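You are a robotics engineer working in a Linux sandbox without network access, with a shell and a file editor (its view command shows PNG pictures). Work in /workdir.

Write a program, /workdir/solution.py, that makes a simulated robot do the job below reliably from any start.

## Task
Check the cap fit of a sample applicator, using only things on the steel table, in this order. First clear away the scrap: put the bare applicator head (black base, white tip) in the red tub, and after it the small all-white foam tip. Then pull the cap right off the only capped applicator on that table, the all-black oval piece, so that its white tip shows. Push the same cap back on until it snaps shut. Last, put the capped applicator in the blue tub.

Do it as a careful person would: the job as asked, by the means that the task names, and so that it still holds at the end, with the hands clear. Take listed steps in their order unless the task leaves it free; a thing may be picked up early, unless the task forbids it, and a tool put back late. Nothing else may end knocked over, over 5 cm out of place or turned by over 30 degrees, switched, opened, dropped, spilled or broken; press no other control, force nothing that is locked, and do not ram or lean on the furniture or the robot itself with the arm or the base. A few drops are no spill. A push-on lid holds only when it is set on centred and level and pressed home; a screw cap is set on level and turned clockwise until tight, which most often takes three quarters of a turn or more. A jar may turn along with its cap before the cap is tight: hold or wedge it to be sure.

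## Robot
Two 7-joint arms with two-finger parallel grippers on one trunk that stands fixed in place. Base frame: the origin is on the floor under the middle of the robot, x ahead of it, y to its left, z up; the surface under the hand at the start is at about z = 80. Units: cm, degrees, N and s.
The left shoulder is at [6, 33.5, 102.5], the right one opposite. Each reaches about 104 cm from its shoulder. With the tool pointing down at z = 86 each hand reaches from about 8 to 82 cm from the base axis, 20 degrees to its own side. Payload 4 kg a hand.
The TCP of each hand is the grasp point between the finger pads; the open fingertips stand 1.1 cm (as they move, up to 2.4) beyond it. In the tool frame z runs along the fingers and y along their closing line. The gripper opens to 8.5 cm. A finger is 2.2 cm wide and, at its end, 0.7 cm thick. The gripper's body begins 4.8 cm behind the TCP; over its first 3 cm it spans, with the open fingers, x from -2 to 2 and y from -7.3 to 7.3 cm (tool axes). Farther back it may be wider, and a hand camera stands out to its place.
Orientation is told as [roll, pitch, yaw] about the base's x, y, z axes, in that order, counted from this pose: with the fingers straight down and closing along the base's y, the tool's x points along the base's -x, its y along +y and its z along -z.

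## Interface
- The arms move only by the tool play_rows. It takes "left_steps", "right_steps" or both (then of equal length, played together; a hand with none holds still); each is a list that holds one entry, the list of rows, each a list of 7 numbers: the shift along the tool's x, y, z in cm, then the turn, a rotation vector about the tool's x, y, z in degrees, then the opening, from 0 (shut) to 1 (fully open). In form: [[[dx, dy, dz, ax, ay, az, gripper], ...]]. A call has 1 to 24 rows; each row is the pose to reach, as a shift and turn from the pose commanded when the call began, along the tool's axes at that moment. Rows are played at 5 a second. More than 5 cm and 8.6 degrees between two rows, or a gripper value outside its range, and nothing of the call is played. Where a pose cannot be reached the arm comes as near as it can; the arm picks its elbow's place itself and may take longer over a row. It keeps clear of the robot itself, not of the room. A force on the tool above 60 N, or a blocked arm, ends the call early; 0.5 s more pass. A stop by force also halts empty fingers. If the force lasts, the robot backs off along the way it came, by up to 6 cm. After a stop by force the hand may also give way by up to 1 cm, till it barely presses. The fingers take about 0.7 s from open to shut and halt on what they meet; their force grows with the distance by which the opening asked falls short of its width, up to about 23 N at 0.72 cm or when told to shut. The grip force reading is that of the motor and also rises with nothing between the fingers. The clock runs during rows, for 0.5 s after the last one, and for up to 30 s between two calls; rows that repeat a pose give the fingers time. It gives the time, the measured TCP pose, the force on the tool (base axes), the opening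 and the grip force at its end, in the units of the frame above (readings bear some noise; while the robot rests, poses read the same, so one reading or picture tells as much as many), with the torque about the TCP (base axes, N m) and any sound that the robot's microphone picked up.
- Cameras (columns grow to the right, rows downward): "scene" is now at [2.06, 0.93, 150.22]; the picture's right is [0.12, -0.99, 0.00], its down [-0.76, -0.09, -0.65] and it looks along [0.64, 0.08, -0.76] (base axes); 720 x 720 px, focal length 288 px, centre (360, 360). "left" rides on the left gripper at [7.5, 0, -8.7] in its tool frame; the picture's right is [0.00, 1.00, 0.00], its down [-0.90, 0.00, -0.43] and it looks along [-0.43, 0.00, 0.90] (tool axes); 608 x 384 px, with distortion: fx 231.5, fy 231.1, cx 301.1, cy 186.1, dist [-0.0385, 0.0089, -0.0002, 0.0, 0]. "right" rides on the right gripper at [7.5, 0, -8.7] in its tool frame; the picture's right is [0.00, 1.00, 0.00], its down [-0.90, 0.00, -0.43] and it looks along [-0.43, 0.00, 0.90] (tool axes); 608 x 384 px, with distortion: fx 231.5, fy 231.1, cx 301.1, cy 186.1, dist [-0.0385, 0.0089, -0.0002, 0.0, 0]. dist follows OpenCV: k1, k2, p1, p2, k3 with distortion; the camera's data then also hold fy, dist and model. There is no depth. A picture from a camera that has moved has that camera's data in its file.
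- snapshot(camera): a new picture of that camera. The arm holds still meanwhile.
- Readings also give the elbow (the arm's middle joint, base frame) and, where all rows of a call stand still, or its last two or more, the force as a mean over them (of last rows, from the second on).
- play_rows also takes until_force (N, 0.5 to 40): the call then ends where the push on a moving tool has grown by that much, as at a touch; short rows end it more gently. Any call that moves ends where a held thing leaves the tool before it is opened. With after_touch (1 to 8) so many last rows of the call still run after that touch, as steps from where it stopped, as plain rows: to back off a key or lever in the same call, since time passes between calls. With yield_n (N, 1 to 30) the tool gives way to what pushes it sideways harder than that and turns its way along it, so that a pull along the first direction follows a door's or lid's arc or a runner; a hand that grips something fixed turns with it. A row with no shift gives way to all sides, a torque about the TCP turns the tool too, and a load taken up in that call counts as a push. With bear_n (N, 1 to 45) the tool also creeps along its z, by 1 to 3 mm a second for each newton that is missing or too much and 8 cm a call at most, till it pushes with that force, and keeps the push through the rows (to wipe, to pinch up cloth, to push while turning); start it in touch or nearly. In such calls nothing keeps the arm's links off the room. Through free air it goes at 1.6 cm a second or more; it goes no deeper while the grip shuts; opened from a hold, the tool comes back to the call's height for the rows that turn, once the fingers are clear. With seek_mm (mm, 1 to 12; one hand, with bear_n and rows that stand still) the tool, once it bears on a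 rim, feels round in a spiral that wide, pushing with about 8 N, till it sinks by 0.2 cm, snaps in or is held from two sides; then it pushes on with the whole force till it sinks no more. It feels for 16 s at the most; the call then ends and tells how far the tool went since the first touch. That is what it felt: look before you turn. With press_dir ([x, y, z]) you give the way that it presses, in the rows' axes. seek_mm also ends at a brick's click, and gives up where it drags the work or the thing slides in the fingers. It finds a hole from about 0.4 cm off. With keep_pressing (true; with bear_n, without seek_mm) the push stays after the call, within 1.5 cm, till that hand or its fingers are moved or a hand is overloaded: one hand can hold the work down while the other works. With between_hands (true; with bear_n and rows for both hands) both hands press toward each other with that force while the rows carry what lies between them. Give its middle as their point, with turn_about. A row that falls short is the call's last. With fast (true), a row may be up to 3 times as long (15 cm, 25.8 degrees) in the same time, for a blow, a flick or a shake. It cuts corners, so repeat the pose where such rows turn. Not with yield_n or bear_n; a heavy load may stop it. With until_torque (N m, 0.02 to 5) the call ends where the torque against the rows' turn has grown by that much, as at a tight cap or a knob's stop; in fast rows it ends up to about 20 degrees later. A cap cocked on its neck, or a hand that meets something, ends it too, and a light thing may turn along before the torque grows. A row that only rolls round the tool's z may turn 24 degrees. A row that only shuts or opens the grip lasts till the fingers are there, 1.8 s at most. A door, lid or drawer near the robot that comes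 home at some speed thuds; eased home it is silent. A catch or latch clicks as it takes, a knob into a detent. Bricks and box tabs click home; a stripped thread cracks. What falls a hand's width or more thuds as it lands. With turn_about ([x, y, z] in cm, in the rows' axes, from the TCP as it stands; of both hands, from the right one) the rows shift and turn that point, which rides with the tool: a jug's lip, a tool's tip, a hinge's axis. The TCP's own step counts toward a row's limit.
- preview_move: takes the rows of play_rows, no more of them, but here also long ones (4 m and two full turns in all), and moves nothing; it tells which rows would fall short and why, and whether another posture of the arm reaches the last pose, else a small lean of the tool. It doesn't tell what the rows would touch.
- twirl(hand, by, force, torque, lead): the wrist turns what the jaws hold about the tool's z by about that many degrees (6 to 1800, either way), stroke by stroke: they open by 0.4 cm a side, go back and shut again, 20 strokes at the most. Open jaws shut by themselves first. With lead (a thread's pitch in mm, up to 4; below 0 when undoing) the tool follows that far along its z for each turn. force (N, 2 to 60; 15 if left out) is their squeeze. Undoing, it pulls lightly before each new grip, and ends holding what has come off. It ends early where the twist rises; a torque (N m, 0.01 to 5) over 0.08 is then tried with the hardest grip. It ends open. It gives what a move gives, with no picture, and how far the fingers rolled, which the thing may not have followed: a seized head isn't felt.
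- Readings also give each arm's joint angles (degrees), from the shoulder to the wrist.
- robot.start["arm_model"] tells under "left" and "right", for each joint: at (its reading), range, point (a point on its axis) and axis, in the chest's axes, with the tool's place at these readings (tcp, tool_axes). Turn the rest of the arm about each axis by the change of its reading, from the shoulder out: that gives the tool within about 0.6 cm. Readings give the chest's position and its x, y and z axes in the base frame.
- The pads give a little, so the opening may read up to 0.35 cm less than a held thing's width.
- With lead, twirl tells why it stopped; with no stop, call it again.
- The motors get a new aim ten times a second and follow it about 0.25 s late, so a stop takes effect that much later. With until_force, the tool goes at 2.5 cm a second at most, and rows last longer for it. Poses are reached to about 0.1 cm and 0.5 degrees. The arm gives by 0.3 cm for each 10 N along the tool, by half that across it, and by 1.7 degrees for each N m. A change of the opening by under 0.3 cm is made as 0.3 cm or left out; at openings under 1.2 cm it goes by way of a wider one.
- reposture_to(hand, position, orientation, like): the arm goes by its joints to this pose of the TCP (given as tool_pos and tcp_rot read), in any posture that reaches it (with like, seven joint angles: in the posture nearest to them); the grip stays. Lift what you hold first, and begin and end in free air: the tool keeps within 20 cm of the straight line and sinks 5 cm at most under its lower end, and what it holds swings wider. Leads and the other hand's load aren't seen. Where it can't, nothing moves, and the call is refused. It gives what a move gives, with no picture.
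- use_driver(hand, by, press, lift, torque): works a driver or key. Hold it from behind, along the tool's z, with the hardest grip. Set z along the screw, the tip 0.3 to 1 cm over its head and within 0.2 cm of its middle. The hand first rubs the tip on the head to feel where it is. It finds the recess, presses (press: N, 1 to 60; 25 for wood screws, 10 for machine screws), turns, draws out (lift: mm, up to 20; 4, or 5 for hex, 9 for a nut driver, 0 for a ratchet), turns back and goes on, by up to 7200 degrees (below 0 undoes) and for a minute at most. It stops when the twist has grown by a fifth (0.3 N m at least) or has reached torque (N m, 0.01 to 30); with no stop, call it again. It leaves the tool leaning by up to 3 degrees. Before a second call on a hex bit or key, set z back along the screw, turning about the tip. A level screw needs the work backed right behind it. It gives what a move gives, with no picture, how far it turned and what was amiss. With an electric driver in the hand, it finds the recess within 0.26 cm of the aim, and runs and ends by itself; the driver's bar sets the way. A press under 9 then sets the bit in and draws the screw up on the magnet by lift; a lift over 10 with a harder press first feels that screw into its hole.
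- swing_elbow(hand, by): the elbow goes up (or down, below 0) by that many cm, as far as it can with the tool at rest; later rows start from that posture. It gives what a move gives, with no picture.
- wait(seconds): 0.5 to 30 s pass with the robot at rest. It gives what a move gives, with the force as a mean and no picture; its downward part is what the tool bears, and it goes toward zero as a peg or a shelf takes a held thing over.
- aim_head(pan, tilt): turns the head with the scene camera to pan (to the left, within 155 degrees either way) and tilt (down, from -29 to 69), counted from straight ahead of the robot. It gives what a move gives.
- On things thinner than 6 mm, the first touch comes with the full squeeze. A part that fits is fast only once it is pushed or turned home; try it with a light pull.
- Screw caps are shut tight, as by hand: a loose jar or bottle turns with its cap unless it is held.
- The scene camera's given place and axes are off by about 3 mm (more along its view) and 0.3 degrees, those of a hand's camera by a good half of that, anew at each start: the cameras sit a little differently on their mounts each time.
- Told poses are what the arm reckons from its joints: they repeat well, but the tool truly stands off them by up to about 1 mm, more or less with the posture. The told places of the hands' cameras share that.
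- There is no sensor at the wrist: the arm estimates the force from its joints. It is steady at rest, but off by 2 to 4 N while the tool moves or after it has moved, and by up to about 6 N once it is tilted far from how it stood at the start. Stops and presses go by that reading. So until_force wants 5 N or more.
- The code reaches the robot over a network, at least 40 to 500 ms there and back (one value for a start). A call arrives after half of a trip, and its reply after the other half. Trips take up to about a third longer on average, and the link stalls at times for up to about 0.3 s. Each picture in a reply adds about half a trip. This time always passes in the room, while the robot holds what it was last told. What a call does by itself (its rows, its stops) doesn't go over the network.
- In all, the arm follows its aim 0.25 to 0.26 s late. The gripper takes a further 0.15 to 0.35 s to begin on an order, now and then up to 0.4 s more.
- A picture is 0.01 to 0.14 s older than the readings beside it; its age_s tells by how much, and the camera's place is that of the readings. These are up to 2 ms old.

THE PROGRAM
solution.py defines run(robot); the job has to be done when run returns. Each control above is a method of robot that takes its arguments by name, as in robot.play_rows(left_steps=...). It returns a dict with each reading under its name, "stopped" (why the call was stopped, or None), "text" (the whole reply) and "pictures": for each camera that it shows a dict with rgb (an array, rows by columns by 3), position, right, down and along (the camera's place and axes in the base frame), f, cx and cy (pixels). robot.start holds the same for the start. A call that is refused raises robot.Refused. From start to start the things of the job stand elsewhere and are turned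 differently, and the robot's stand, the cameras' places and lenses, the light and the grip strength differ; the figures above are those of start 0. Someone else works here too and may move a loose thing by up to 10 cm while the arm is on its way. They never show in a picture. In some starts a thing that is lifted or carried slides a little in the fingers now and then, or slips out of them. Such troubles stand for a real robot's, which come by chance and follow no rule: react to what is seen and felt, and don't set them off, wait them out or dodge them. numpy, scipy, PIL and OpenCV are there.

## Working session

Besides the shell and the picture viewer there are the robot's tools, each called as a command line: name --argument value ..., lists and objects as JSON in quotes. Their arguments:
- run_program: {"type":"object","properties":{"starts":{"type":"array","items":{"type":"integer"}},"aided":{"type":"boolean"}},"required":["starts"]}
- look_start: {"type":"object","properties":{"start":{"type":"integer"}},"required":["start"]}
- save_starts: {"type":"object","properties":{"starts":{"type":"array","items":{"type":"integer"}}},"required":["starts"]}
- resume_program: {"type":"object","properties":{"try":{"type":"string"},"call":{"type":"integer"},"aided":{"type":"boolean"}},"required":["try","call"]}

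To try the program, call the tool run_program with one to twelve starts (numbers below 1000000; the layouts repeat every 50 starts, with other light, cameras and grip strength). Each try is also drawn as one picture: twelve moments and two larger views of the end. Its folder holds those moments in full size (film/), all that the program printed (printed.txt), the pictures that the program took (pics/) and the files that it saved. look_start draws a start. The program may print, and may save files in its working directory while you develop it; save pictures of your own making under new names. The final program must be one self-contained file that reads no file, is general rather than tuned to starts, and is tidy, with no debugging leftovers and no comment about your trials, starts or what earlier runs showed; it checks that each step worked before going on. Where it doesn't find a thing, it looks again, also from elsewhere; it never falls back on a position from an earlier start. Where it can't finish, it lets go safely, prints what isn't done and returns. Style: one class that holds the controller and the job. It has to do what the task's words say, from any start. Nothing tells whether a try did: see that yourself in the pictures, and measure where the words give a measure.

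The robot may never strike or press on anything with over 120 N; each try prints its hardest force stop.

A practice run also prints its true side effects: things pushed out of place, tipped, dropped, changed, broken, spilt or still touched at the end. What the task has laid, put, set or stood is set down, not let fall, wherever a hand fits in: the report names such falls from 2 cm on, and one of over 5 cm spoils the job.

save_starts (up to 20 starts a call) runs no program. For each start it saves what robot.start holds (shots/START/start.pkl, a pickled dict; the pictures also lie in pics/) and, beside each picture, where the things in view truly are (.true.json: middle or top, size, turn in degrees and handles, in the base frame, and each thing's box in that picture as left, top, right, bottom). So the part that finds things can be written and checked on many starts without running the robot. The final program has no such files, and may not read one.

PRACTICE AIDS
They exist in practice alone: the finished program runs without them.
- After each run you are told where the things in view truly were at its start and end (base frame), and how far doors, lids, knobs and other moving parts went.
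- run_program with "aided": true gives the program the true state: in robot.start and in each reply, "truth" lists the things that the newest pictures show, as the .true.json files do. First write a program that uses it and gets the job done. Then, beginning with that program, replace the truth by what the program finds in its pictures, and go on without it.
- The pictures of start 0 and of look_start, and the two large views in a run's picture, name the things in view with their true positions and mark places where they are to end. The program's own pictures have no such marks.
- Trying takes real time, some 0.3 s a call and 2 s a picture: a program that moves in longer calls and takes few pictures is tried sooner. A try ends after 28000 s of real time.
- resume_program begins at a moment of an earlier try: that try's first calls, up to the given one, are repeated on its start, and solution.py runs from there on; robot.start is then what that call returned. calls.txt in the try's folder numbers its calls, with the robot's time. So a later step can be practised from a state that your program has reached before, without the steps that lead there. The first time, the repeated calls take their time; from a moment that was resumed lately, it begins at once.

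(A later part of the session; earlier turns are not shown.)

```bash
    tones = {}
    for _, pixels, normals, tone in outline(view, shape, pose):
        edge = contrast(view, tone, pixels + np.multiply.outer((-0.7, 0, 0.7), normals), normals, 1.3).max(0)
        tones.setdefault(tone, []).extend(np.c_[np.clip(edge, 0, 1), sample(view["free"], pixels[None])[0]])
    rims = [np.transpose(rim) for rim in tones.values()]
    return np.mean([edge @ free / (free.sum() + 1e-6) for edge, free in rims]), min(free.mean() for _, free in rims)


def likeness(view, shape, pose):
    """How much of a model's inside has its tones, and how plain and grey the picture is around it."""
    scale = view["f"] / np.linalg.norm(pose[:3, 3] - view["position"])
    solids, free = [(apply(pose, points), tone) for points, tone in shape], view["free"] > 0
    inner, outer = (silhouette(view, [s for s, _ in solids], grow) for grow in (2.5 + 0.2 * scale, 3 + 1.3 * scale))
    ring = (outer > inner) & free
    if not ring.any():
        return 0, 0
    around, fills = np.median(view["rgb"][ring].max(1)), []
    for tone in {tone for _, tone in shape}:
        own = silhouette(view, [s for s, t in solids if t == tone], -0.15 * scale - 0.3)
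        inside = (own > silhouette(view, [s for s, t in solids if t != tone])) & free
        rgb = view["rgb"][inside]
        if tone == "dark":
            good = rgb.max(1) < 0.75 * around
        elif tone == "white":
            good = rgb.min(1) > np.maximum(0.75 * rgb.max(1), min(0.8 * around, 90))
        else:
            good = view[tone][inside] > 1.3
        fills.append(good.sum() / max(len(good), 1))
    rgb, places = view["rgb"][ring], np.c_[np.argwhere(ring), np.ones(ring.sum())]
    uneven = np.abs(rgb - places @ np.linalg.lstsq(places, rgb, rcond=None)[0]).max(1) / (around + 15)
    grey = (rgb.min(1) > 0.75 * rgb.max(1)).mean()
    return min(fills), np.clip(2 - uneven / 0.1, 0, 1).mean() * min(1, grey + 0.2)


def rate(view, name, pose):
    """From 0 to 1, how surely the view shows the thing at this pose."""
    edges, seen = match(view, SHAPE[name], pose)
    fill, plain = likeness(view, SHAPE[name], pose)
    return edges * fill * (seen > 0.4) if name in TUBS else edges ** 2 * fill * plain * (seen > 0.6)


def search(view, name, rest, radius):
    """Poses within the radius of a resting pose where the model's flat image suits the picture best."""
    shape, cell = SHAPE[name], SIZE[name][0] ** 0.8 / 13
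    count, eye, centre = int(radius / cell) + 20, view["position"], rest[:3, 3]
    grid = centre + cell * np.stack(np.meshgrid(*[np.arange(-count, count + 1)] * 2, [0]), -1)[:, :, 0]
    pixels = project(view, grid)
    free = cv2.erode(sample(view["free"], pixels) * ((grid - eye) @ view["along"] > 2), np.ones((3, 3)))
    turns, tones = range(0, 360, 20), {tone for _, tone in shape}
    merits = np.zeros((len(turns), *free.shape))
    for tone in tones:
        slopes = np.gradient(cv2.GaussianBlur(sample(view[tone], pixels), (0, 0), 1.1))
        weight = free / (0.3 + np.hypot(*slopes))
        flux = -sum(np.gradient(slope * weight, axis=axis) for axis, slope in enumerate(slopes))
        for merit, turn in zip(merits, turns):
            rays = apply(spun(rest, turn), np.vstack([p for p, t in shape if t == tone])) - eye
            flat = (eye - centre + rays * (centre[2] - eye[2]) / rays[:, 2:])[:, :2] / cell + 24
            hull = cv2.convexHull((4 * flat).round().astype(np.int32))
            kernel = cv2.fillConvexPoly(np.zeros((49, 49), np.float32), hull, 1, shift=2)
            response = cv2.filter2D(flux, -1, kernel) / cv2.arcLength(hull, True) * 4
            merit += (np.maximum(response, -0.8 * response) if tone == "white" else response) / len(tones)
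    busy = np.clip(sample(view["slope"], pixels) / 0.035 - 0.5, 0, 1) * free
    clutter = (cv2.blur(busy, (35, 35)) * 35 ** 2 - cv2.blur(busy, (25, 25)) * 25 ** 2) / (35 ** 2 - 25 ** 2)
    best = (merits.max(0) - 0.8 * clutter * (name not in TUBS)) * (np.linalg.norm(grid - centre, axis=-1) < radius)
    peaks = np.argwhere((best == cv2.dilate(best, np.ones((9, 9)))) & (best > 0.08))
    return [spun(frame(grid[i, j], rest[:3, :3]), turns[merits[:, i, j].argmax()])
            for i, j in sorted(peaks.tolist(), key=lambda peak: -best[tuple(peak)])[:4]]


def candidates(view, name, rest, radius):
    """Rated poses of a thing within the radius of a resting pose."""
    shape = SHAPE[name]
    if name in TUBS:
        turns, steps = (0, 45, 90, 135), freedoms((2, 2, 0), (0, 0, 20))
    else:
        turns, steps = (0, 180) if name in SLANT else (0,), freedoms((0.4, 0.4, 0), (0, 0, 12))
    for start in search(view, name, rest, radius):
        poses = [fit(view, shape, spun(start, turn), steps) for turn in turns]
        pose = max(poses, key=lambda pose: match(view, shape, pose)[0])
        yield rate(view, name, pose), pose


def seam(view, pose):
    """How much plainer a line round the capped applicator is near its -x end than near its +x end (a logarithm)."""
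    eye = apply(np.linalg.inv(pose), view["position"])
    angles = np.arctan2(eye[2] * 1.8, eye[1] * 3.1) + np.radians(np.linspace(-55, 55, 23))
    along = np.linspace(-2.2, 2.2, 89)
    pixels = project(view, apply(pose, [[(x, 1.55 * np.cos(a), 0.9 * np.sin(a)) for a in angles] for x in along]))
    shade = cv2.blur(np.sqrt(sample(view["rgb"], pixels).mean(2)), (5, 1))
    ridge = np.abs(2 * shade[3:-3] - shade[:-6] - shade[6:]).mean(1)
    ridge[sample(view["free"], pixels)[3:-3].mean(1) < 0.5] = np.median(ridge)
    near, far = (ridge[np.abs(along[3:-3] - x) < 0.16].max() + 1e-6 for x in (-1.7, 1.7))
    return np.log(near / far)


class CapFitCheck:
    """The controller and the job. A step that goes wrong raises RuntimeError and is taken up again."""

    def __init__(self, robot):
        self.robot = robot
        self.now = robot.start
        self.opening = {hand: 8.5 for hand in HANDS}
        self.shoulder = {hand: self.kinematics(hand, self.now[hand + "_joint angles"])[2][1] for hand in HANDS}
        self.centre = 0.7 * (self.tool("left")[:2, 3] + self.tool("right")[:2, 3])  # of the work, as far as known
        self.camera_errors = {hand: [] for hand in HANDS}
        self.things = {}  # name: pose, of what rests on the table or in a tub
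        self.held = {}  # hand: name and pose in the tool frame
        self.last_place = {}  # name: where a part was when it was last in a hand
        self.spots = []  # places on the bare table where parts were picked up
        self.apart = False  # whether the cap is off

    # Moving

    def tool(self, hand):
        return frame(self.now[hand + "_tool_pos"], euler(*self.now[hand + "_tcp_rot"]) @ DOWN)

    def kinematics(self, hand, angles):
        """The tool's pose, its Jacobian and the joints' places at these joint angles."""
        model = self.robot.start["arm_model"][hand]
        pose = frame(self.robot.start["chest position"], np.transpose(self.robot.start["chest axes"]))
        axes, points = np.array(model["axis"]), np.array(model["point"])
        turns = Rotation.from_rotvec(axes * (np.array(angles) - model["at"])[:, None], degrees=True).as_matrix()
        for j, turn in enumerate(turns):
            step = frame(points[j] - turn @ points[j], turn)
            axes[j], points[j] = pose[:3, :3] @ axes[j], apply(pose, points[j])
            pose = pose @ step
        pose = pose @ frame(model["tcp"], np.transpose(model["tool_axes"]))
        return pose, np.vstack([np.cross(axes, pose[:3, 3] - points).T, 30 * axes.T]), points

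    def joint_margin(self, hand, path):
        """How near the joints would come to their limits along a path, in degrees."""
        angles = np.array(self.now[hand + "_joint angles"], float)
        low, high = np.transpose(self.robot.start["arm_model"][hand]["range"])
        margin = np.inf
        for goal in path:
            for _ in range(6):
                pose, jacobian, _ = self.kinematics(hand, angles)
                turn = Rotation.from_matrix(goal[:3, :3] @ pose[:3, :3].T).as_rotvec()
                error = np.r_[goal[:3, 3] - pose[:3, 3], 30 * turn]
                if np.linalg.norm(error) < 0.3:
                    break
                angles += np.degrees(jacobian.T @ np.linalg.solve(jacobian @ jacobian.T + np.eye(6), error))
            else:
                return -np.inf
            margin = min(margin, (angles - low).min(), (high - angles).min())
        return margin

    def route(self, hand, goal, then=()):
        """The cost and the poses of the best way to the goal that lets the arm go on along `then`."""
        start = self.tool(hand)
        places = [self.centre, *self.spots] + ([] if hand in self.held else [start[:2, 3], goal[:2, 3]])
        near = min(places, key=lambda place: abs(np.linalg.norm(place - self.shoulder[hand][:2]) - 40))
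        upright = [frame((*near, TABLE + CARRY + 3), euler(yaw=heading(pose[:3, 1]) - 90) @ DOWN)
                   for pose in (start, goal)]
        best = (np.inf, None)
        for wind, detour in itertools.product((0, -360, 360), (False, True)):
            path = (line(start, upright[0]) + line(*upright, wind=wind) + line(upright[1], goal) if detour
                    else line(start, goal, wind=wind))
            costs = self.pose_cost(hand, np.array([start, *path]), self.opening[hand])
            cost = costs.max() - max(costs[0], costs[-1]) + 0.04 * len(path)
            if cost < best[0]:
                margin = self.joint_margin(hand, path + list(then))
                cost += 0.3 * max(20 - margin, 0) if margin > 4 else np.inf
                best = min(best, (cost, path), key=lambda option: option[0])
        return best

    def note(self, reply):
        """Takes in a reply: its readings, the cap's sounds, and whether the hands still hold their parts."""
        self.now = reply
        heard = str(reply.get("heard", ""))
        if "pop" in heard or "snap" in heard:
            self.apart = heard.rfind("pop") > heard.rfind("snap")
        for hand, (name, in_tool) in list(self.held.items()):
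            self.last_place[name] = (self.tool(hand) @ in_tool)[:2, 3]
            if not self.gripping(hand):
                del self.held[hand]
                raise RuntimeError(f"the {name} slipped out of the {hand} hand")
        return reply

    def gripping(self, hand):
        return self.now[hand + "_grasp_force"] > 3 and self.now[hand + "_width"] > 0.8

    def play(self, hand, path, **limits):
        base = self.tool(hand)
        for first in range(0, len(path), 20):
            steps = [np.linalg.inv(base) @ pose for pose in path[first:first + 20]]
            rows = [[*step[:3, 3].tolist(), *Rotation.from_matrix(step[:3, :3]).as_rotvec(degrees=True).tolist(),
                     self.opening[hand] / 8.5] for step in steps]
            if self.note(self.robot.play_rows(**{hand + "_steps": [rows]}, **limits))["stopped"]:
                break
            base = base @ steps[-1]

    def move(self, hand, goal, step=4.0, **limits):
        self.play(hand, line(self.tool(hand), goal, step), **limits)

    def advance(self, hand, length, step=2.0, **limits):
        self.move(hand, self.tool(hand) @ frame((0, 0, length)), step, **limits)

    def travel(self, hand, goal, then=()):
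        path = self.route(hand, goal, then)[1]
        if path:
            self.play(hand, path)
        if distance(self.tool(hand), goal) > 1.5:
            raise RuntimeError(f"the {hand} hand did not get to its place")

    def grip(self, hand, opening):
        self.opening[hand] = min(float(opening), 8.5)
        self.play(hand, [self.tool(hand)])
        return self.now[hand + "_width"]

    def release(self, hand, play=0.8):
        self.held.pop(hand, None)
        self.grip(hand, self.now[hand + "_width"] + play)

    def rise(self, hand):
        pose = self.tool(hand)
        if pose[2, 3] < TABLE + CARRY - 0.5:
            lift = frame((0, 0, TABLE + CARRY - pose[2, 3]))
            self.move(hand, above(pose) if pose[2, 2] < -0.4 else lift @ pose, step=2.0)

    def park(self, hand):
        """Takes a hand out of the other's way and out of the scene camera's view of the work."""
        shoulder = self.shoulder[hand][:2]
        bearing = heading(self.centre - shoulder) + (50 if hand == "left" else -50)
        place = (*shoulder + 36 * euler(yaw=bearing)[:2, 0], TABLE + 27)
        if np.linalg.norm(self.tool(hand)[:3, 3] - place) > 8:
            self.rise(hand)
            options = [(0, frame(place, euler(yaw=yaw) @ DOWN)) for yaw in range(0, 360, 45)]
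            self.travel(hand, self.choose(hand, options, None)[1])

    # Planning

    def tub_at(self, place):
        return next((tub for tub in TUBS if tub in self.things
                     and all(np.abs(apply(np.linalg.inv(self.things[tub]), place))[:2] < SIZE[tub][:2] / 2)), None)

    def clearance(self, points, fingertips, ignore):
        """For each set of points, the room to the known things; a tub is hollow where the fingertips are in it."""
        least = np.full(len(points), 5.0)
        for name, pose in self.things.items():
            if name != ignore:
                half = SIZE[name] / 2
                local = apply(np.linalg.inv(pose), points)
                over = np.abs(local) - half
                side = np.linalg.norm(np.maximum(over[..., :2], 0), axis=-1) + np.minimum(over[..., :2].max(-1), 0)
                if name in TUBS:
                    inside = np.all(np.abs(apply(np.linalg.inv(pose), fingertips)[:, :2]) < half[:2], axis=-1)
                    side = np.where(inside[:, None], 0.1 * np.clip(local[..., 2], -2.5, 2.5) - side - 0.55, side)
                least = np.minimum(least, np.maximum(side, over[..., 2]).min(-1) + 0.5 * (name not in TUBS))
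        return least

    def pose_cost(self, hand, poses, width, load=np.zeros((0, 3)), ignore=None):
        """Costs of tool poses: for little room, for a stretched arm, and for leaving the ground known to be clear."""
        shape = np.vstack([hand_points(width), load])
        points = np.einsum("nij,kj->nki", poses[:, :3, :3], shape) + poses[:, None, :3, 3]
        room = self.clearance(points, poses[:, :3, 3] + poses[:, :3, 2] * tip(width), ignore)
        reach = np.linalg.norm(poses[:, :3, 3] - WRIST * poses[:, :3, 2] - self.shoulder[hand], axis=1)
        known = [apply(pose, CORNERS[name])[:, :2] for name, pose in self.things.items()]
        known += [self.centre, *self.spots, *(shoulder[:2] for shoulder in self.shoulder.values())]
        hull = cv2.convexHull(np.vstack(known).astype(np.float32))[:, 0]
        edges = np.roll(hull, -1, 0) - hull
        normals = edges[:, ::-1] * (1, -1) / np.linalg.norm(edges, axis=1)[:, None]
        beyond = (points[..., :2] @ normals.T - (hull * normals).sum(1)).max(2)
        beyond = (beyond + np.clip(0.3 * (points[..., 2] - TABLE - 15), -4, 5)).max(1)
        return (20 * np.maximum(1 - room, 0) ** 2 + 2 * np.maximum(2 - room, 0)
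                + 0.2 * np.maximum(reach - 68, 0) ** 2 + 1000 * (reach > REACH) + 0.5 * np.maximum(beyond, 0))

    def choose(self, hand, options, height=CARRY):
        """The best of some (cost, pose, ...) options, counting the way there, which comes down from that height."""
        costs = [cost + 0.005 * angle(pose, self.tool(hand)) for cost, pose, *_ in options]
        best = (np.inf,)
        for i in np.argsort(costs)[:40]:
            cost, pose, *rest = options[i]
            if costs[i] < min(best[0] - 0.3, 200):
                over = above(pose, height) if height else pose
                cost += self.route(hand, over, line(over, pose))[0]
                best = min(best, (cost, pose, *rest), key=lambda option: option[0])
        if best[0] == np.inf:
            raise RuntimeError(f"the {hand} hand finds no way to its place")
        return best

    def grasps(self, hand, name, in_line=False):
        """Options (cost, pose, span, opening); in_line: only across the lying part, with the camera over its base."""
        part, options = self.things[name], []
        floor = apply(part, POINTS[name])[:, 2].min()
        offset = {"head": -1.0, "body": -1.0, "foam": -0.3, "capped": 0.8 * in_line, "cap": 0.4 * in_line}[name]
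        for axis, sign, lean, play in itertools.product(range(3), (1, -1), range(0, 41, 10), (1.5, 0.8)):
            if abs(part[2, axis]) > 0.4 or in_line and (axis, sign, part[2, 2] > 0.9) != (1, 1, True):
                continue
            span = SIZE[name][axis]
            axes = euler(0, lean, heading(sign * part[:3, axis]) - 90) @ DOWN
            point = apply(part, (offset * (axis > 0), 0, 0))
            pose = frame(point - axes @ (-min(lean / 25, 0.8), 0, tip(span) - 0.3), axes)
            pose[2, 3] = floor + 0.1 - axes[2] @ (-1.1, 0, tip(span))
            cost = self.pose_cost(hand, np.array([pose, above(pose)]), span + play, ignore=name).max()
            cost += (0.2 if name == "foam" or in_line else 0.1) * lean + 10 * (axis != 1) + 3 * (play < 1)
            options.append((cost, pose, span, span + play))
        return options

    def free_spots(self):
        """Places on the table between those where parts have lain, and how crowded each is."""
        pairs = itertools.combinations_with_replacement(self.spots or [self.centre], 2)
        spots = [(*(a * t + b * (1 - t)).round(), TABLE) for a, b in pairs for t in np.linspace(0, 1, 6)]
        spots = np.unique(spots, axis=0)
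        crowd = np.zeros(len(spots))
        for name, pose in self.things.items():
            over = np.abs(apply(np.linalg.inv(pose), spots)) - SIZE[name] / 2
            crowd += 0.3 * np.maximum(8 - np.linalg.norm(np.maximum(over, 0), axis=1), 0) ** 2
        return spots, crowd

    def placings(self, hand, name, in_tool, span, tub):
        """Options (cost, pose) for setting a held part down in a tub or, without one, on the table."""
        if tub:
            grid = np.array(list(itertools.product(range(-4, 5), np.arange(-2.4, 2.5, 0.8), [TUB_FLOOR - 2.5])))
            spots, extra = apply(self.things[tub], grid), 0.6 * (4 - np.abs(grid[:, 0])) * (name == "head")
        else:
            spots, extra = self.free_spots()
            extra = extra + 0.1 * np.linalg.norm(spots - self.shoulder["right"], axis=1)
        load = apply(in_tool, CORNERS[name])
        ends = np.vstack([hand_points(span)[:20], apply(in_tool, POINTS[name])])
        options = []
        for yaw, lean, drop in itertools.product(range(0, 360, 15), range(0, 61, 10), (0.25, 1.1)):
            axes = euler(0, lean, yaw) @ DOWN
            places = spots - axes @ in_tool[:3, 3]
            places[:, 2] = spots[:, 2] + drop - (ends @ axes[2]).min()
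            reach = np.linalg.norm(places + (0, 0, 5.5) - WRIST * axes[:, 2] - self.shoulder[hand], axis=1)
            if reach.min() < REACH + 0.3:
                poses = np.array([frame(place, axes) for place in places])
                costs = self.pose_cost(hand, poses, span + 0.8, load, name) + extra + 1000 * (reach > REACH + 0.3)
                tilt = np.degrees(np.arccos(min(abs(axes[2] @ in_tool[:3, 2]), 1)))
                costs += 0.03 * lean + (0.04 if tub else 0.3) * tilt + 8 * drop
                options.append((costs.min(), poses[costs.argmin()]))
        return options

    def pinch_pose(self, base, side):
        """The left tool's pose that pinches a base (a pose at the middle of its end face), its camera to that side."""
        return base @ frame((PINCH - tip(1.8), 0, 0), [[0, 0, 1], [side, 0, 0], [0, side, 0]])

    def held_base(self):
        name, in_tool = self.held["right"]
        return in_tool @ frame((-2.9 if name == "cap" else -SIZE[name][0] / 2, 0, 0))

    def work_poses(self, sides):
        """Where both hands can meet over free table with the part level: right pose, left pose and its side."""
        options = []
        places = itertools.product(zip(*self.free_spots()), (8.5, 11, 13.5), range(-105, -44, 15), sides)
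        for (spot, crowd), height, yaw, side in places:
            base = frame(spot + (0, 0, height), euler(25, 3, yaw))
            right, left = base @ np.linalg.inv(self.held_base()), self.pinch_pose(base, side)
            cost = self.pose_cost("right", right[None], 3.1)[0] + 0.6 * height + 0.3 * crowd
            cost += self.pose_cost("left", np.array([left, left @ frame((0, 0, -10))]), 3.5).max()
            options.append((cost + 0.1 * np.linalg.norm(spot[:2]), right, left, side))
        for _, right, left, side in sorted(options, key=lambda option: option[0])[:80]:
            far = frame((0, 0, 3)) @ left @ frame((0, 0, -10))
            if self.route("right", right)[0] < 5 and self.route("left", far, line(far, left))[0] < 8:
                return right, far, side
        raise RuntimeError("the hands find no place to meet")

    # Seeing

    def look(self, camera):
        """A new view with the hands masked. A hand camera's place is corrected by where its own pads show."""
        picture = self.note(self.robot.snapshot(camera=camera))["pictures"][camera]
        if camera in HANDS:
            tool, width, errors = self.tool(camera), self.now[camera + "_width"], self.camera_errors[camera]
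            if camera not in self.held and len(errors) < 9:
                view = prepare(picture, 1 - silhouette(picture, [apply(tool, b) for b in hand_blocks(width)[1:8:2]], 2))
                seen = fit(view, pads(width), tool, freedoms((0.22, 0.22, 0.22)), rounds=9)
                if match(view, pads(width), seen)[0] > 0.75:
                    errors.append(apply(np.linalg.inv(tool), seen[:3, 3]))
            picture = dict(picture, position=picture["position"] - tool[:3, :3] @ np.median(errors or [(0, 0, 0)], 0))
        blocks = [apply(self.tool(hand), block) for hand in HANDS
                  for block in hand_blocks(self.now[hand + "_width"])[:9 if hand == camera else None]]
        return prepare(picture, 1 - silhouette(picture, blocks, 2))

    def solids(self, names):
        return [apply(self.things[name], points) for name in names for points, _ in SHAPE[name]]

    def sight(self, view, name, place, radius):
        """The thing's pose, if the view shows it within the radius of a place."""
        handled, known = name in self.last_place, self.things.get(name)
        if name not in TUBS:
            view = without(view, self.solids(set(self.things) - {name, *TUBS}))
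        tubs = [tub for tub in TUBS if tub in self.things and name not in TUBS]
        levels = [(without(view, self.solids(tubs)), (*place, TABLE), radius)]
        for tub in tubs if handled else []:
            middle = self.things[tub][:2, 3]
            if np.linalg.norm(middle - place) < radius + 7:
                levels.append((into_tub(view, tub, self.things[tub]), (*middle, TABLE + TUB_FLOOR), 8))
        best = (0.45, None)
        for i, stance in enumerate(stances(name)[:3 if handled else 1]):
            for part, middle, reach in levels:
                for rating, pose in candidates(part, name, frame(middle) @ stance, reach):
                    best = max(best, (rating * (0.85 if i else 1), pose), key=lambda option: option[0])
            if best[0] > 0.75:
                break
        pose = best[1]
        if pose is not None and name not in SLANT:
            # Both ends look alike: keep the way round that was known, else take the base to be on the left.
            along = (0, -1, 0) if known is None else known[:3, 0]
            pose = spun(pose, 180 * (pose[:3, 0] @ along < 0))
        return pose

    def find(self, view, name, place, radius):
        pose = self.sight(view, name, place, radius)
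        if pose is not None:
            self.things[name] = pose
        return pose is not None

    def glance(self, hand, name, place, radius):
        """Looks for a thing with a hand's camera, and brings the tubs in its sight up to date."""
        view = self.look(hand)
        for tub in TUBS:
            if tub != name and tub in self.things and np.linalg.norm(self.things[tub][:2, 3] - place) < 30:
                self.find(view, tub, self.things[tub][:2, 3], 14)
        return self.find(view, name, place, radius)

    def scene_view(self):
        for hand in HANDS:
            self.park(hand)
        self.note(self.robot.aim_head(pan=float(heading(self.centre)), tilt=45.0))
        return self.look("scene")

    def survey(self):
        """First places of all that the scene camera shows."""
        view = self.scene_view()
        for name, radius in (("red", 55), ("blue", 55), ("head", 40), ("capped", 40), ("foam", 22)):
            if self.find(view, name, self.centre, radius) and name not in TUBS:
                self.spots.append(self.things[name][:2, 3])
                self.centre = np.mean(self.spots, 0)

    def search_places(self, name):
        """Places to look for a thing from above, the likeliest first."""
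        if name in self.things:
            yield self.things[name][:2, 3]
        elif name in self.last_place:
            yield self.last_place[name]
        pose = self.sight(self.scene_view(), name, self.centre, 50 if name in TUBS else 34)
        if pose is not None:
            yield pose[:2, 3]
        yield from [self.centre] + [self.things[tub][:2, 3] for tub in TUBS if tub in self.things and tub != name]
        for turn in (90, -90, 0, 180):
            yield self.centre + 14 * euler(yaw=heading(self.centre) + turn)[:2, 0]

    def locate(self, name, hand="right"):
        """Finds a thing whose place is in doubt, by looking down on one place after another."""
        for place in self.search_places(name):
            options = []
            for yaw, lean in itertools.product(range(0, 360, 30), (0, 15, 30, 45)):
                pose = frame((*place, TABLE), euler(0, lean, yaw) @ DOWN) @ frame((0, 0, -17))
                aslant = np.linalg.norm(apply(pose, (7.5, 0, -8.7))[:2] - place)
                options.append((self.pose_cost(hand, pose[None], 8.5)[0] + 0.3 * aslant, pose))
            if min(cost for cost, _ in options) < 60:
                self.park(HANDS[hand == "left"])
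                self.rise(hand)
                if hand not in self.held:
                    self.opening[hand] = 8.5
                self.travel(hand, self.choose(hand, options, None)[1])
                if self.glance(hand, name, place, 20):
                    return
        self.things.pop(name, None)
        raise RuntimeError(f"the {name} is nowhere to be seen")

    def confirm(self, hand, name):
        """Looks again for a thing under the hand and tells how far it is from where it was taken to be."""
        before = self.things[name]
        if not self.glance(hand, name, before[:2, 3], 14):
            self.locate(name, hand)
        return distance(before, self.things[name]) + angle(before, self.things[name]) / 20

    def measure(self, view, hand, hidden=()):
        """The pose of a held part, which can slide along the pads but not across them."""
        name, in_tool = self.held[hand]
        pose, view = self.tool(hand) @ in_tool, without(view, hidden)
        shifts, turns = ((0.35, 0.07, 0.35), (0, 0, 0)) if hand == "right" else ((0.35, 0.35, 0.1), (0, 0, 4))
        for _ in range(2):
            pose = fit(view, SHAPE[name], pose, freedoms(shifts, turns, pose[:3, :3]), rounds=10)
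        if match(view, SHAPE[name], pose)[0] < 0.55:
            raise RuntimeError(f"the {name} does not show in the {hand} hand")
        self.held[hand] = (name, np.linalg.inv(self.tool(hand)) @ pose)
        return pose

    # Picking and placing

    def approach(self, hand, name, in_line):
        """Brings the open hand over a part, till the part is seen where the plan takes it to be."""
        shift, flipped = np.inf, False
        for _ in range(6):
            self.rise(hand)
            _, pose, span, self.opening[hand] = self.choose(hand, self.grasps(hand, name, in_line))
            self.travel(hand, above(pose), line(above(pose), pose))
            if shift > 2.5:
                shift = self.confirm(hand, name)
            elif name == "capped" and in_line and not flipped:
                self.move(hand, above(pose, 5.5), step=2.0)
                view = self.look(hand)
                part = fit(view, SHAPE[name], self.things[name], freedoms((0.3, 0.3, 0), (0, 0, 5)))
                if rate(view, name, part) < 0.2:
                    shift = np.inf
                elif seam(view, part) > 0.2:
                    return pose, span
                else:
                    self.things[name], flipped = spun(part, 180), True
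            else:
                return pose, span
        raise RuntimeError(f"the {name} does not stay in one place")

    def pick(self, hand, name, in_line=False):
        if name not in self.things:
            self.locate(name, hand)
        self.park(HANDS[hand == "left"])
        if in_line and min((grasp[0] for grasp in self.grasps(hand, name, True)), default=np.inf) > 20:
            self.pick(hand, name)
            self.put(hand)
        pose, span = self.approach(hand, name, in_line)
        self.move(hand, pose, step=1.0, until_force=8)
        if distance(self.tool(hand), pose) > 0.6:
            raise RuntimeError(f"the fingers were stopped on their way to the {name}")
        width = self.grip(hand, 0.62 * span if name == "foam" else 0.0)
        if not self.gripping(hand) or not span - (1.0 if name == "foam" else 0.5) < width < span + 0.5:
            self.grip(hand, span + 1.5)
            raise RuntimeError(f"the fingers missed the {name}")
        in_tool = np.linalg.inv(self.tool(hand)) @ self.things.pop(name)
        in_tool[1, 3] = 0
        self.held[hand] = (name, in_tool)
        self.rise(hand)

    def lower(self, hand, tub):
        """Brings the held part down into a tub or onto the table, till it all but rests there."""
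        name, in_tool = self.held[hand]
        shift = np.inf if tub else 0
        for _ in range(7):
            self.rise(hand)
            pose = self.choose(hand, self.placings(hand, name, in_tool, self.now[hand + "_width"], tub))[1]
            self.travel(hand, above(pose), line(above(pose), pose))
            if shift > 1.5:
                shift = self.confirm(hand, tub)
                continue
            self.move(hand, frame((0, 0, 5.5)) @ pose, step=2.5)
            self.move(hand, pose, step=1.0, until_force=7)
            if distance(self.tool(hand), pose) < 1.2 and (not tub or self.inside(hand, tub)):
                return
            shift = np.inf if tub else 0
        raise RuntimeError(f"the {name} finds no place to be set down")

    def inside(self, hand, tub):
        """Whether the tub still shows around the lowered hand."""
        return likeness(self.look(hand), SHAPE[tub], self.things[tub])[0] > 0.6

    def put(self, hand, tub=None):
        self.lower(hand, tub)
        name, in_tool = self.held[hand]
        self.things[name] = self.tool(hand) @ in_tool
        self.release(hand, 1.2 if name == "foam" else 0.8)
        self.rise(hand)
        self.confirm(hand, name)
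        if self.tub_at(self.things[name][:3, 3]) != tub:
            raise RuntimeError(f"the {name} is not where it was set down")

    def deliver(self, name, tub):
        """Puts a part in a tub, with the hand that holds it or else the one that suits both places."""
        def cost(hand):
            grasp, pose, span, _ = min(self.grasps(hand, name), key=lambda option: option[0])
            placings = self.placings(hand, name, np.linalg.inv(pose) @ self.things[name], span, tub)
            return grasp + min((placing[0] for placing in placings), default=np.inf) + 40 * (hand == "left")

        if tub not in self.things:
            self.locate(tub)
        if not self.held:
            if name not in self.things:
                self.locate(name)
            self.pick(min(HANDS, key=cost), name)
        self.put(next(iter(self.held)), tub)

    # The cap

    def meet(self):
        """Brings the hands together, the left one 10 cm short of the base. Gives the side of its camera."""
        if "left" in self.held:
            sides = [np.sign(self.held["left"][1][0, 1])]
        else:
            sides, self.opening["left"] = (1, -1), 3.5
        right, far, side = self.work_poses(sides)
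        self.travel("right", right)
        self.travel("left", far)
        return side

    def take_base(self):
        """Pinches the base of the part in the right hand with the left one."""
        side = self.meet()
        self.measure(self.look("right"), "right")
        base = self.tool("right") @ self.held_base()
        pinch = self.pinch_pose(base, side)
        self.move("left", pinch @ frame((0, 0, -3)), step=2.0)
        self.move("left", pinch, step=1.0, until_force=8)
        if not 1.4 < self.grip("left", 0.0) < 2.2 or not self.gripping("left"):
            self.grip("left", 3.5)
            raise RuntimeError("the fingers missed the base")
        self.held["left"] = ("body", np.linalg.inv(pinch) @ base @ frame((2.2, 0, 0)))

    def pull_cap(self):
        self.pick("right", "capped", in_line=True)
        self.take_base()
        self.held["right"] = ("cap", self.held["right"][1] @ frame((0.4, 0, 0)))
        self.advance("left", -1.5, step=0.3)
        self.advance("left", -4.5, step=1.0)
        self.measure(self.look("right"), "left")  # finds the body only if its white tip shows
        self.apart = True

    def gather(self):
        """Gets the loose body into the left hand, by way of the right one, and the loose cap into the right."""
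        if "left" not in self.held:
            self.pick("right", "body", in_line=True)
            self.take_base()
            self.release("right", 1.5)
            self.advance("right", -5)
            self.advance("left", -8)
        if "right" not in self.held:
            self.park("left")
            self.pick("right", "cap", in_line=True)
            self.meet()

    def line_up(self, gap, hidden=()):
        """Sets the body, by sight, on the cap's axis with that gap between its base and the cap's mouth."""
        view = self.look("right")
        cap = self.measure(view, "right")
        self.measure(view, "left", [apply(cap, POINTS["cap"])])
        self.move("left", cap @ frame((-0.7 - gap, 0, 0)) @ np.linalg.inv(self.held["left"][1]), step=0.8, until_force=8)

    def gap(self):
        cap, body = (self.tool(hand) @ self.held[hand][1] for hand in ("right", "left"))
        return -0.7 - apply(np.linalg.inv(cap), body[:3, 3])[0]

    def push_cap(self):
        for attempt in range(5):
            self.line_up(4.2)
            self.line_up(1.3)
            if self.gap() > 2.2:
                self.advance("left", self.gap() - 6)
                continue
            self.line_up(0.9)
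            self.advance("left", 1.6, step=0.3, until_force=8)
            if self.gap() < 0.45:
                rest = np.array(self.now["left_contact_force"])
                for _ in range(10):
                    if not self.apart or np.linalg.norm(self.now["left_contact_force"]) > 27:
                        break
                    self.advance("left", 0.35, step=0.2)
            if not self.apart:
                break
            self.advance("left", self.gap() - 6, step=1.0)
        else:
            raise RuntimeError("the cap does not snap shut")
        self.release("left", 1.7)
        self.held["right"] = ("capped", self.held["right"][1] @ frame((-0.4, 0, 0)))
        self.advance("left", -10)
        self.measure(self.look("right"), "right")
        self.park("left")

    def check_cap(self):
        if self.apart:
            self.gather()
        else:
            self.pull_cap()
        self.push_cap()

    # The job

    def withdraw(self):
        """Draws the left hand back from the right one, and the hands up from the table."""
        for hand in HANDS:
            if hand not in self.held and self.opening[hand] < 3.5:
                self.grip(hand, 3.5)
        gap = distance(self.tool("left"), self.tool("right"))
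        if gap < 12:
            self.advance("left", gap - 15)
        for hand in HANDS:
            self.rise(hand)

    def set_down(self):
        for hand in HANDS:
            if hand in self.held:
                self.park(HANDS[hand == "left"])
                self.put(hand)

    def attempt(self, step, tries=5):
        """Runs a step till it works. Gives the last trouble if it never does."""
        trouble = None
        for _ in range(tries):
            try:
                if trouble:
                    self.withdraw()
                return step()
            except (RuntimeError, self.robot.Refused) as error:
                trouble = error
        return trouble

    def run(self):
        steps = [("looking over the table", self.survey),
                 ("putting the bare head in the red tub", lambda: self.deliver("head", "red")),
                 ("putting the foam tip in the red tub", lambda: self.deliver("foam", "red")),
                 ("pulling the cap off and snapping it back on", self.check_cap),
                 ("putting the applicator in the blue tub", lambda: self.deliver("capped", "blue"))]
        for i, (_, step) in enumerate(steps):
            trouble = self.attempt(step)
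            if trouble:
                print(f"Stopped: {trouble}. Not done: " + "; ".join(text for text, _ in steps[i:]) + ".")
                self.attempt(self.withdraw)
                self.attempt(self.set_down)
                break
        for hand in HANDS:
            self.attempt(lambda: self.park(hand))


def run(robot):
    CapFitCheck(robot).run()
E
cat > /tmp/t2.py <<'E'
import sys; sys.path.insert(0,'dev')
from ev2 import items, pic, truths, time
import core; from core import *
import show
class R: pass
ims=[]
for l,tr in items(['done']):
    n=l['tag'].split()[1]; tub='blue' if n=='capped' else 'red'
    C=CapFitCheck.__new__(CapFitCheck); C.now=l['now']; p=pic(l)
    blocks=[apply(C.tool(h),b) for h in HANDS for b in hand_blocks(C.now[h+'_width'])[:9 if h==l['camera'] else None]]
    v=prepare(p,1-silhouette(p,blocks,2)); C.things={k:tr[k] for k in ('red','blue')+(('head',) if n=='foam' else ())}; C.last_place={n:0}
    t=time.time(); P=C.sight(v,n,tr[n][:2,3],14); t=time.time()-t
    w=into_tub(without(v,C.solids(set(C.things)-set(TUBS))),tub,tr[tub])
    r=rate(w,n,P) if P is not None else 0
    if P is None or distance(P,tr[n])>0.6 or r<0.65: 
        print(l['file'][9:16],n,'%.1fs'%t,None if P is None else (round(distance(P,tr[n]),2),round(r,2)),np.round([*match(w,SHAPE[n],tr[n]),*likeness(w,SHAPE[n],tr[n])],2))
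        ims.append(show.crop(core,w,[(SHAPE[n],P,(0,255,0))] if P is not None else [],project(v,tr[n][:3,3]),70,280,l['file'][14:16],0.7))
show.sheet(ims,'view/a.png',6)
E
export OMP_NUM_THREADS=1; time python3 /tmp/t2.py
```

```text
start1/ head 0.9s (np.float64(0.66), np.float64(0.65)) [0.53 1.   0.64 1.  ]
start1/ capped 0.4s (np.float64(0.77), np.float64(0.63)) [0.08 1.   0.59 1.  ]
start13 head 1.1s None [0.75 0.61 0.84 1.  ]
start13 capped 0.4s None [0.3  1.   0.81 1.  ]
start16 head 1.0s None [0.54 1.   0.39 1.  ]
start16 capped 0.4s (np.float64(0.95), np.float64(0.53)) [0.22 1.   0.68 1.  ]
start17 capped 0.7s (np.float64(1.61), np.float64(0.58)) [0.39 1.   0.71 1.  ]
start20 capped 0.5s (np.float64(1.97), np.float64(0.55)) [0.47 1.   0.71 0.99]
start28 head 1.3s (np.float64(0.19), np.float64(0.53)) [0.65 1.   0.79 1.  ]
start28 capped 0.1s (np.float64(0.36), np.float32(0.0)) [0. 0. 0. 0.]
start28 capped 0.7s None [0.34 1.   0.57 1.  ]
start30 head 1.1s (np.float64(0.68), np.float64(0.69)) [0.56 1.   0.73 1.  ]
start30 capped 0.5s None [0.43 1.   0.74 1.  ]
start46 head 1.0s (np.float64(0.31), np.float64(0.6)) [0.66 1.   0.75 1.  ]
start46 capped 0.5s None [0.35 1.   0.34 1.  ]
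start48 head 0.9s (np.float64(0.3), np.float64(0.56)) [0.64 1.   0.77 1.  ]
start48 capped 0.4s None [0.33 1.   0.85 1.  ]
start6/ head 0.9s None [0.34 1.   0.   0.94]
start6/ foam 0.5s (np.float64(1.04), np.float64(0.95)) [0.88 1.   0.96 1.  ]
start6/ capped 0.4s None [0.58 1.   0.52 1.  ]
start8/ head 1.0s (np.float64(0.28), np.float64(0.62)) [0.64 1.   0.72 1.  ]
start8/ capped 0.5s None [0.37 1.   0.84 1.  ]
start9/ capped 0.5s None [0.56 1.   0.85 1.  ]
start53 head 0.9s (np.float64(0.64), np.float64(0.71)) [0.81 1.   0.86 1.  ]
start53 capped 0.4s None [0.13 1.   0.54 1.  ]
start54 head 0.8s (np.float64(0.68), np.float64(0.67)) [0.79 1.   0.84 1.  ]
start54 capped 0.4s None [0.39 1.   0.68 1.  ]
start55 capped 0.5s None [0.43 1.   0.57 1.  ]
start57 head 1.0s (np.float64(0.42), np.float64(0.49)) [0.58 1.   0.79 1.  ]
start57 foam 0.6s (np.float64(0.62), np.float64(0.96)) [0.64 1.   0.96 1.  ]
start57 capped 0.5s None [0.27 1.   0.47 1.  ]
start60 capped 0.4s None [0.59 1.   0.78 1.  ]
start61 head 0.9s (np.float64(0.72), np.float64(0.62)) [0.61 1.   0.79 1.  ]
start61 capped 0.4s None [0.28 1.   0.85 1.  ]
start62 head 0.9s (np.float64(0.51), np.float64(0.54)) [0.57 1.   0.61 1.  ]
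start62 capped 0.4s None [0.3  1.   0.33 1.  ]
start63 head 0.7s (np.float64(0.09), np.float64(0.51)) [0.78 1.   0.81 1.  ]
start63 foam 0.6s None [0.12 0.1  0.   1.  ]
start63 capped 0.4s None [0.24 1.   0.85 1.  ]
start64 head 1.1s (np.float64(0.44), np.float64(0.54)) [0.49 1.   0.79 1.  ]
start64 capped 0.5s None [0.26 1.   0.39 1.  ]
start65 head 1.1s (np.float64(0.41), np.float64(0.56)) [0.5  1.   0.76 1.  ]
start65 capped 0.5s None [0.26 1.   0.54 1.  ]
start98 head 0.8s None [0.61 1.   0.17 1.  ]
start98 foam 0.4s (np.float64(1.02), np.float64(0.99)) [0.86 0.51 1.   1.  ]
start98 capped 0.4s None [0.6  1.   0.88 1.  ]
real	0m48.015s
user	0m47.682s
sys	0m0.160s
```

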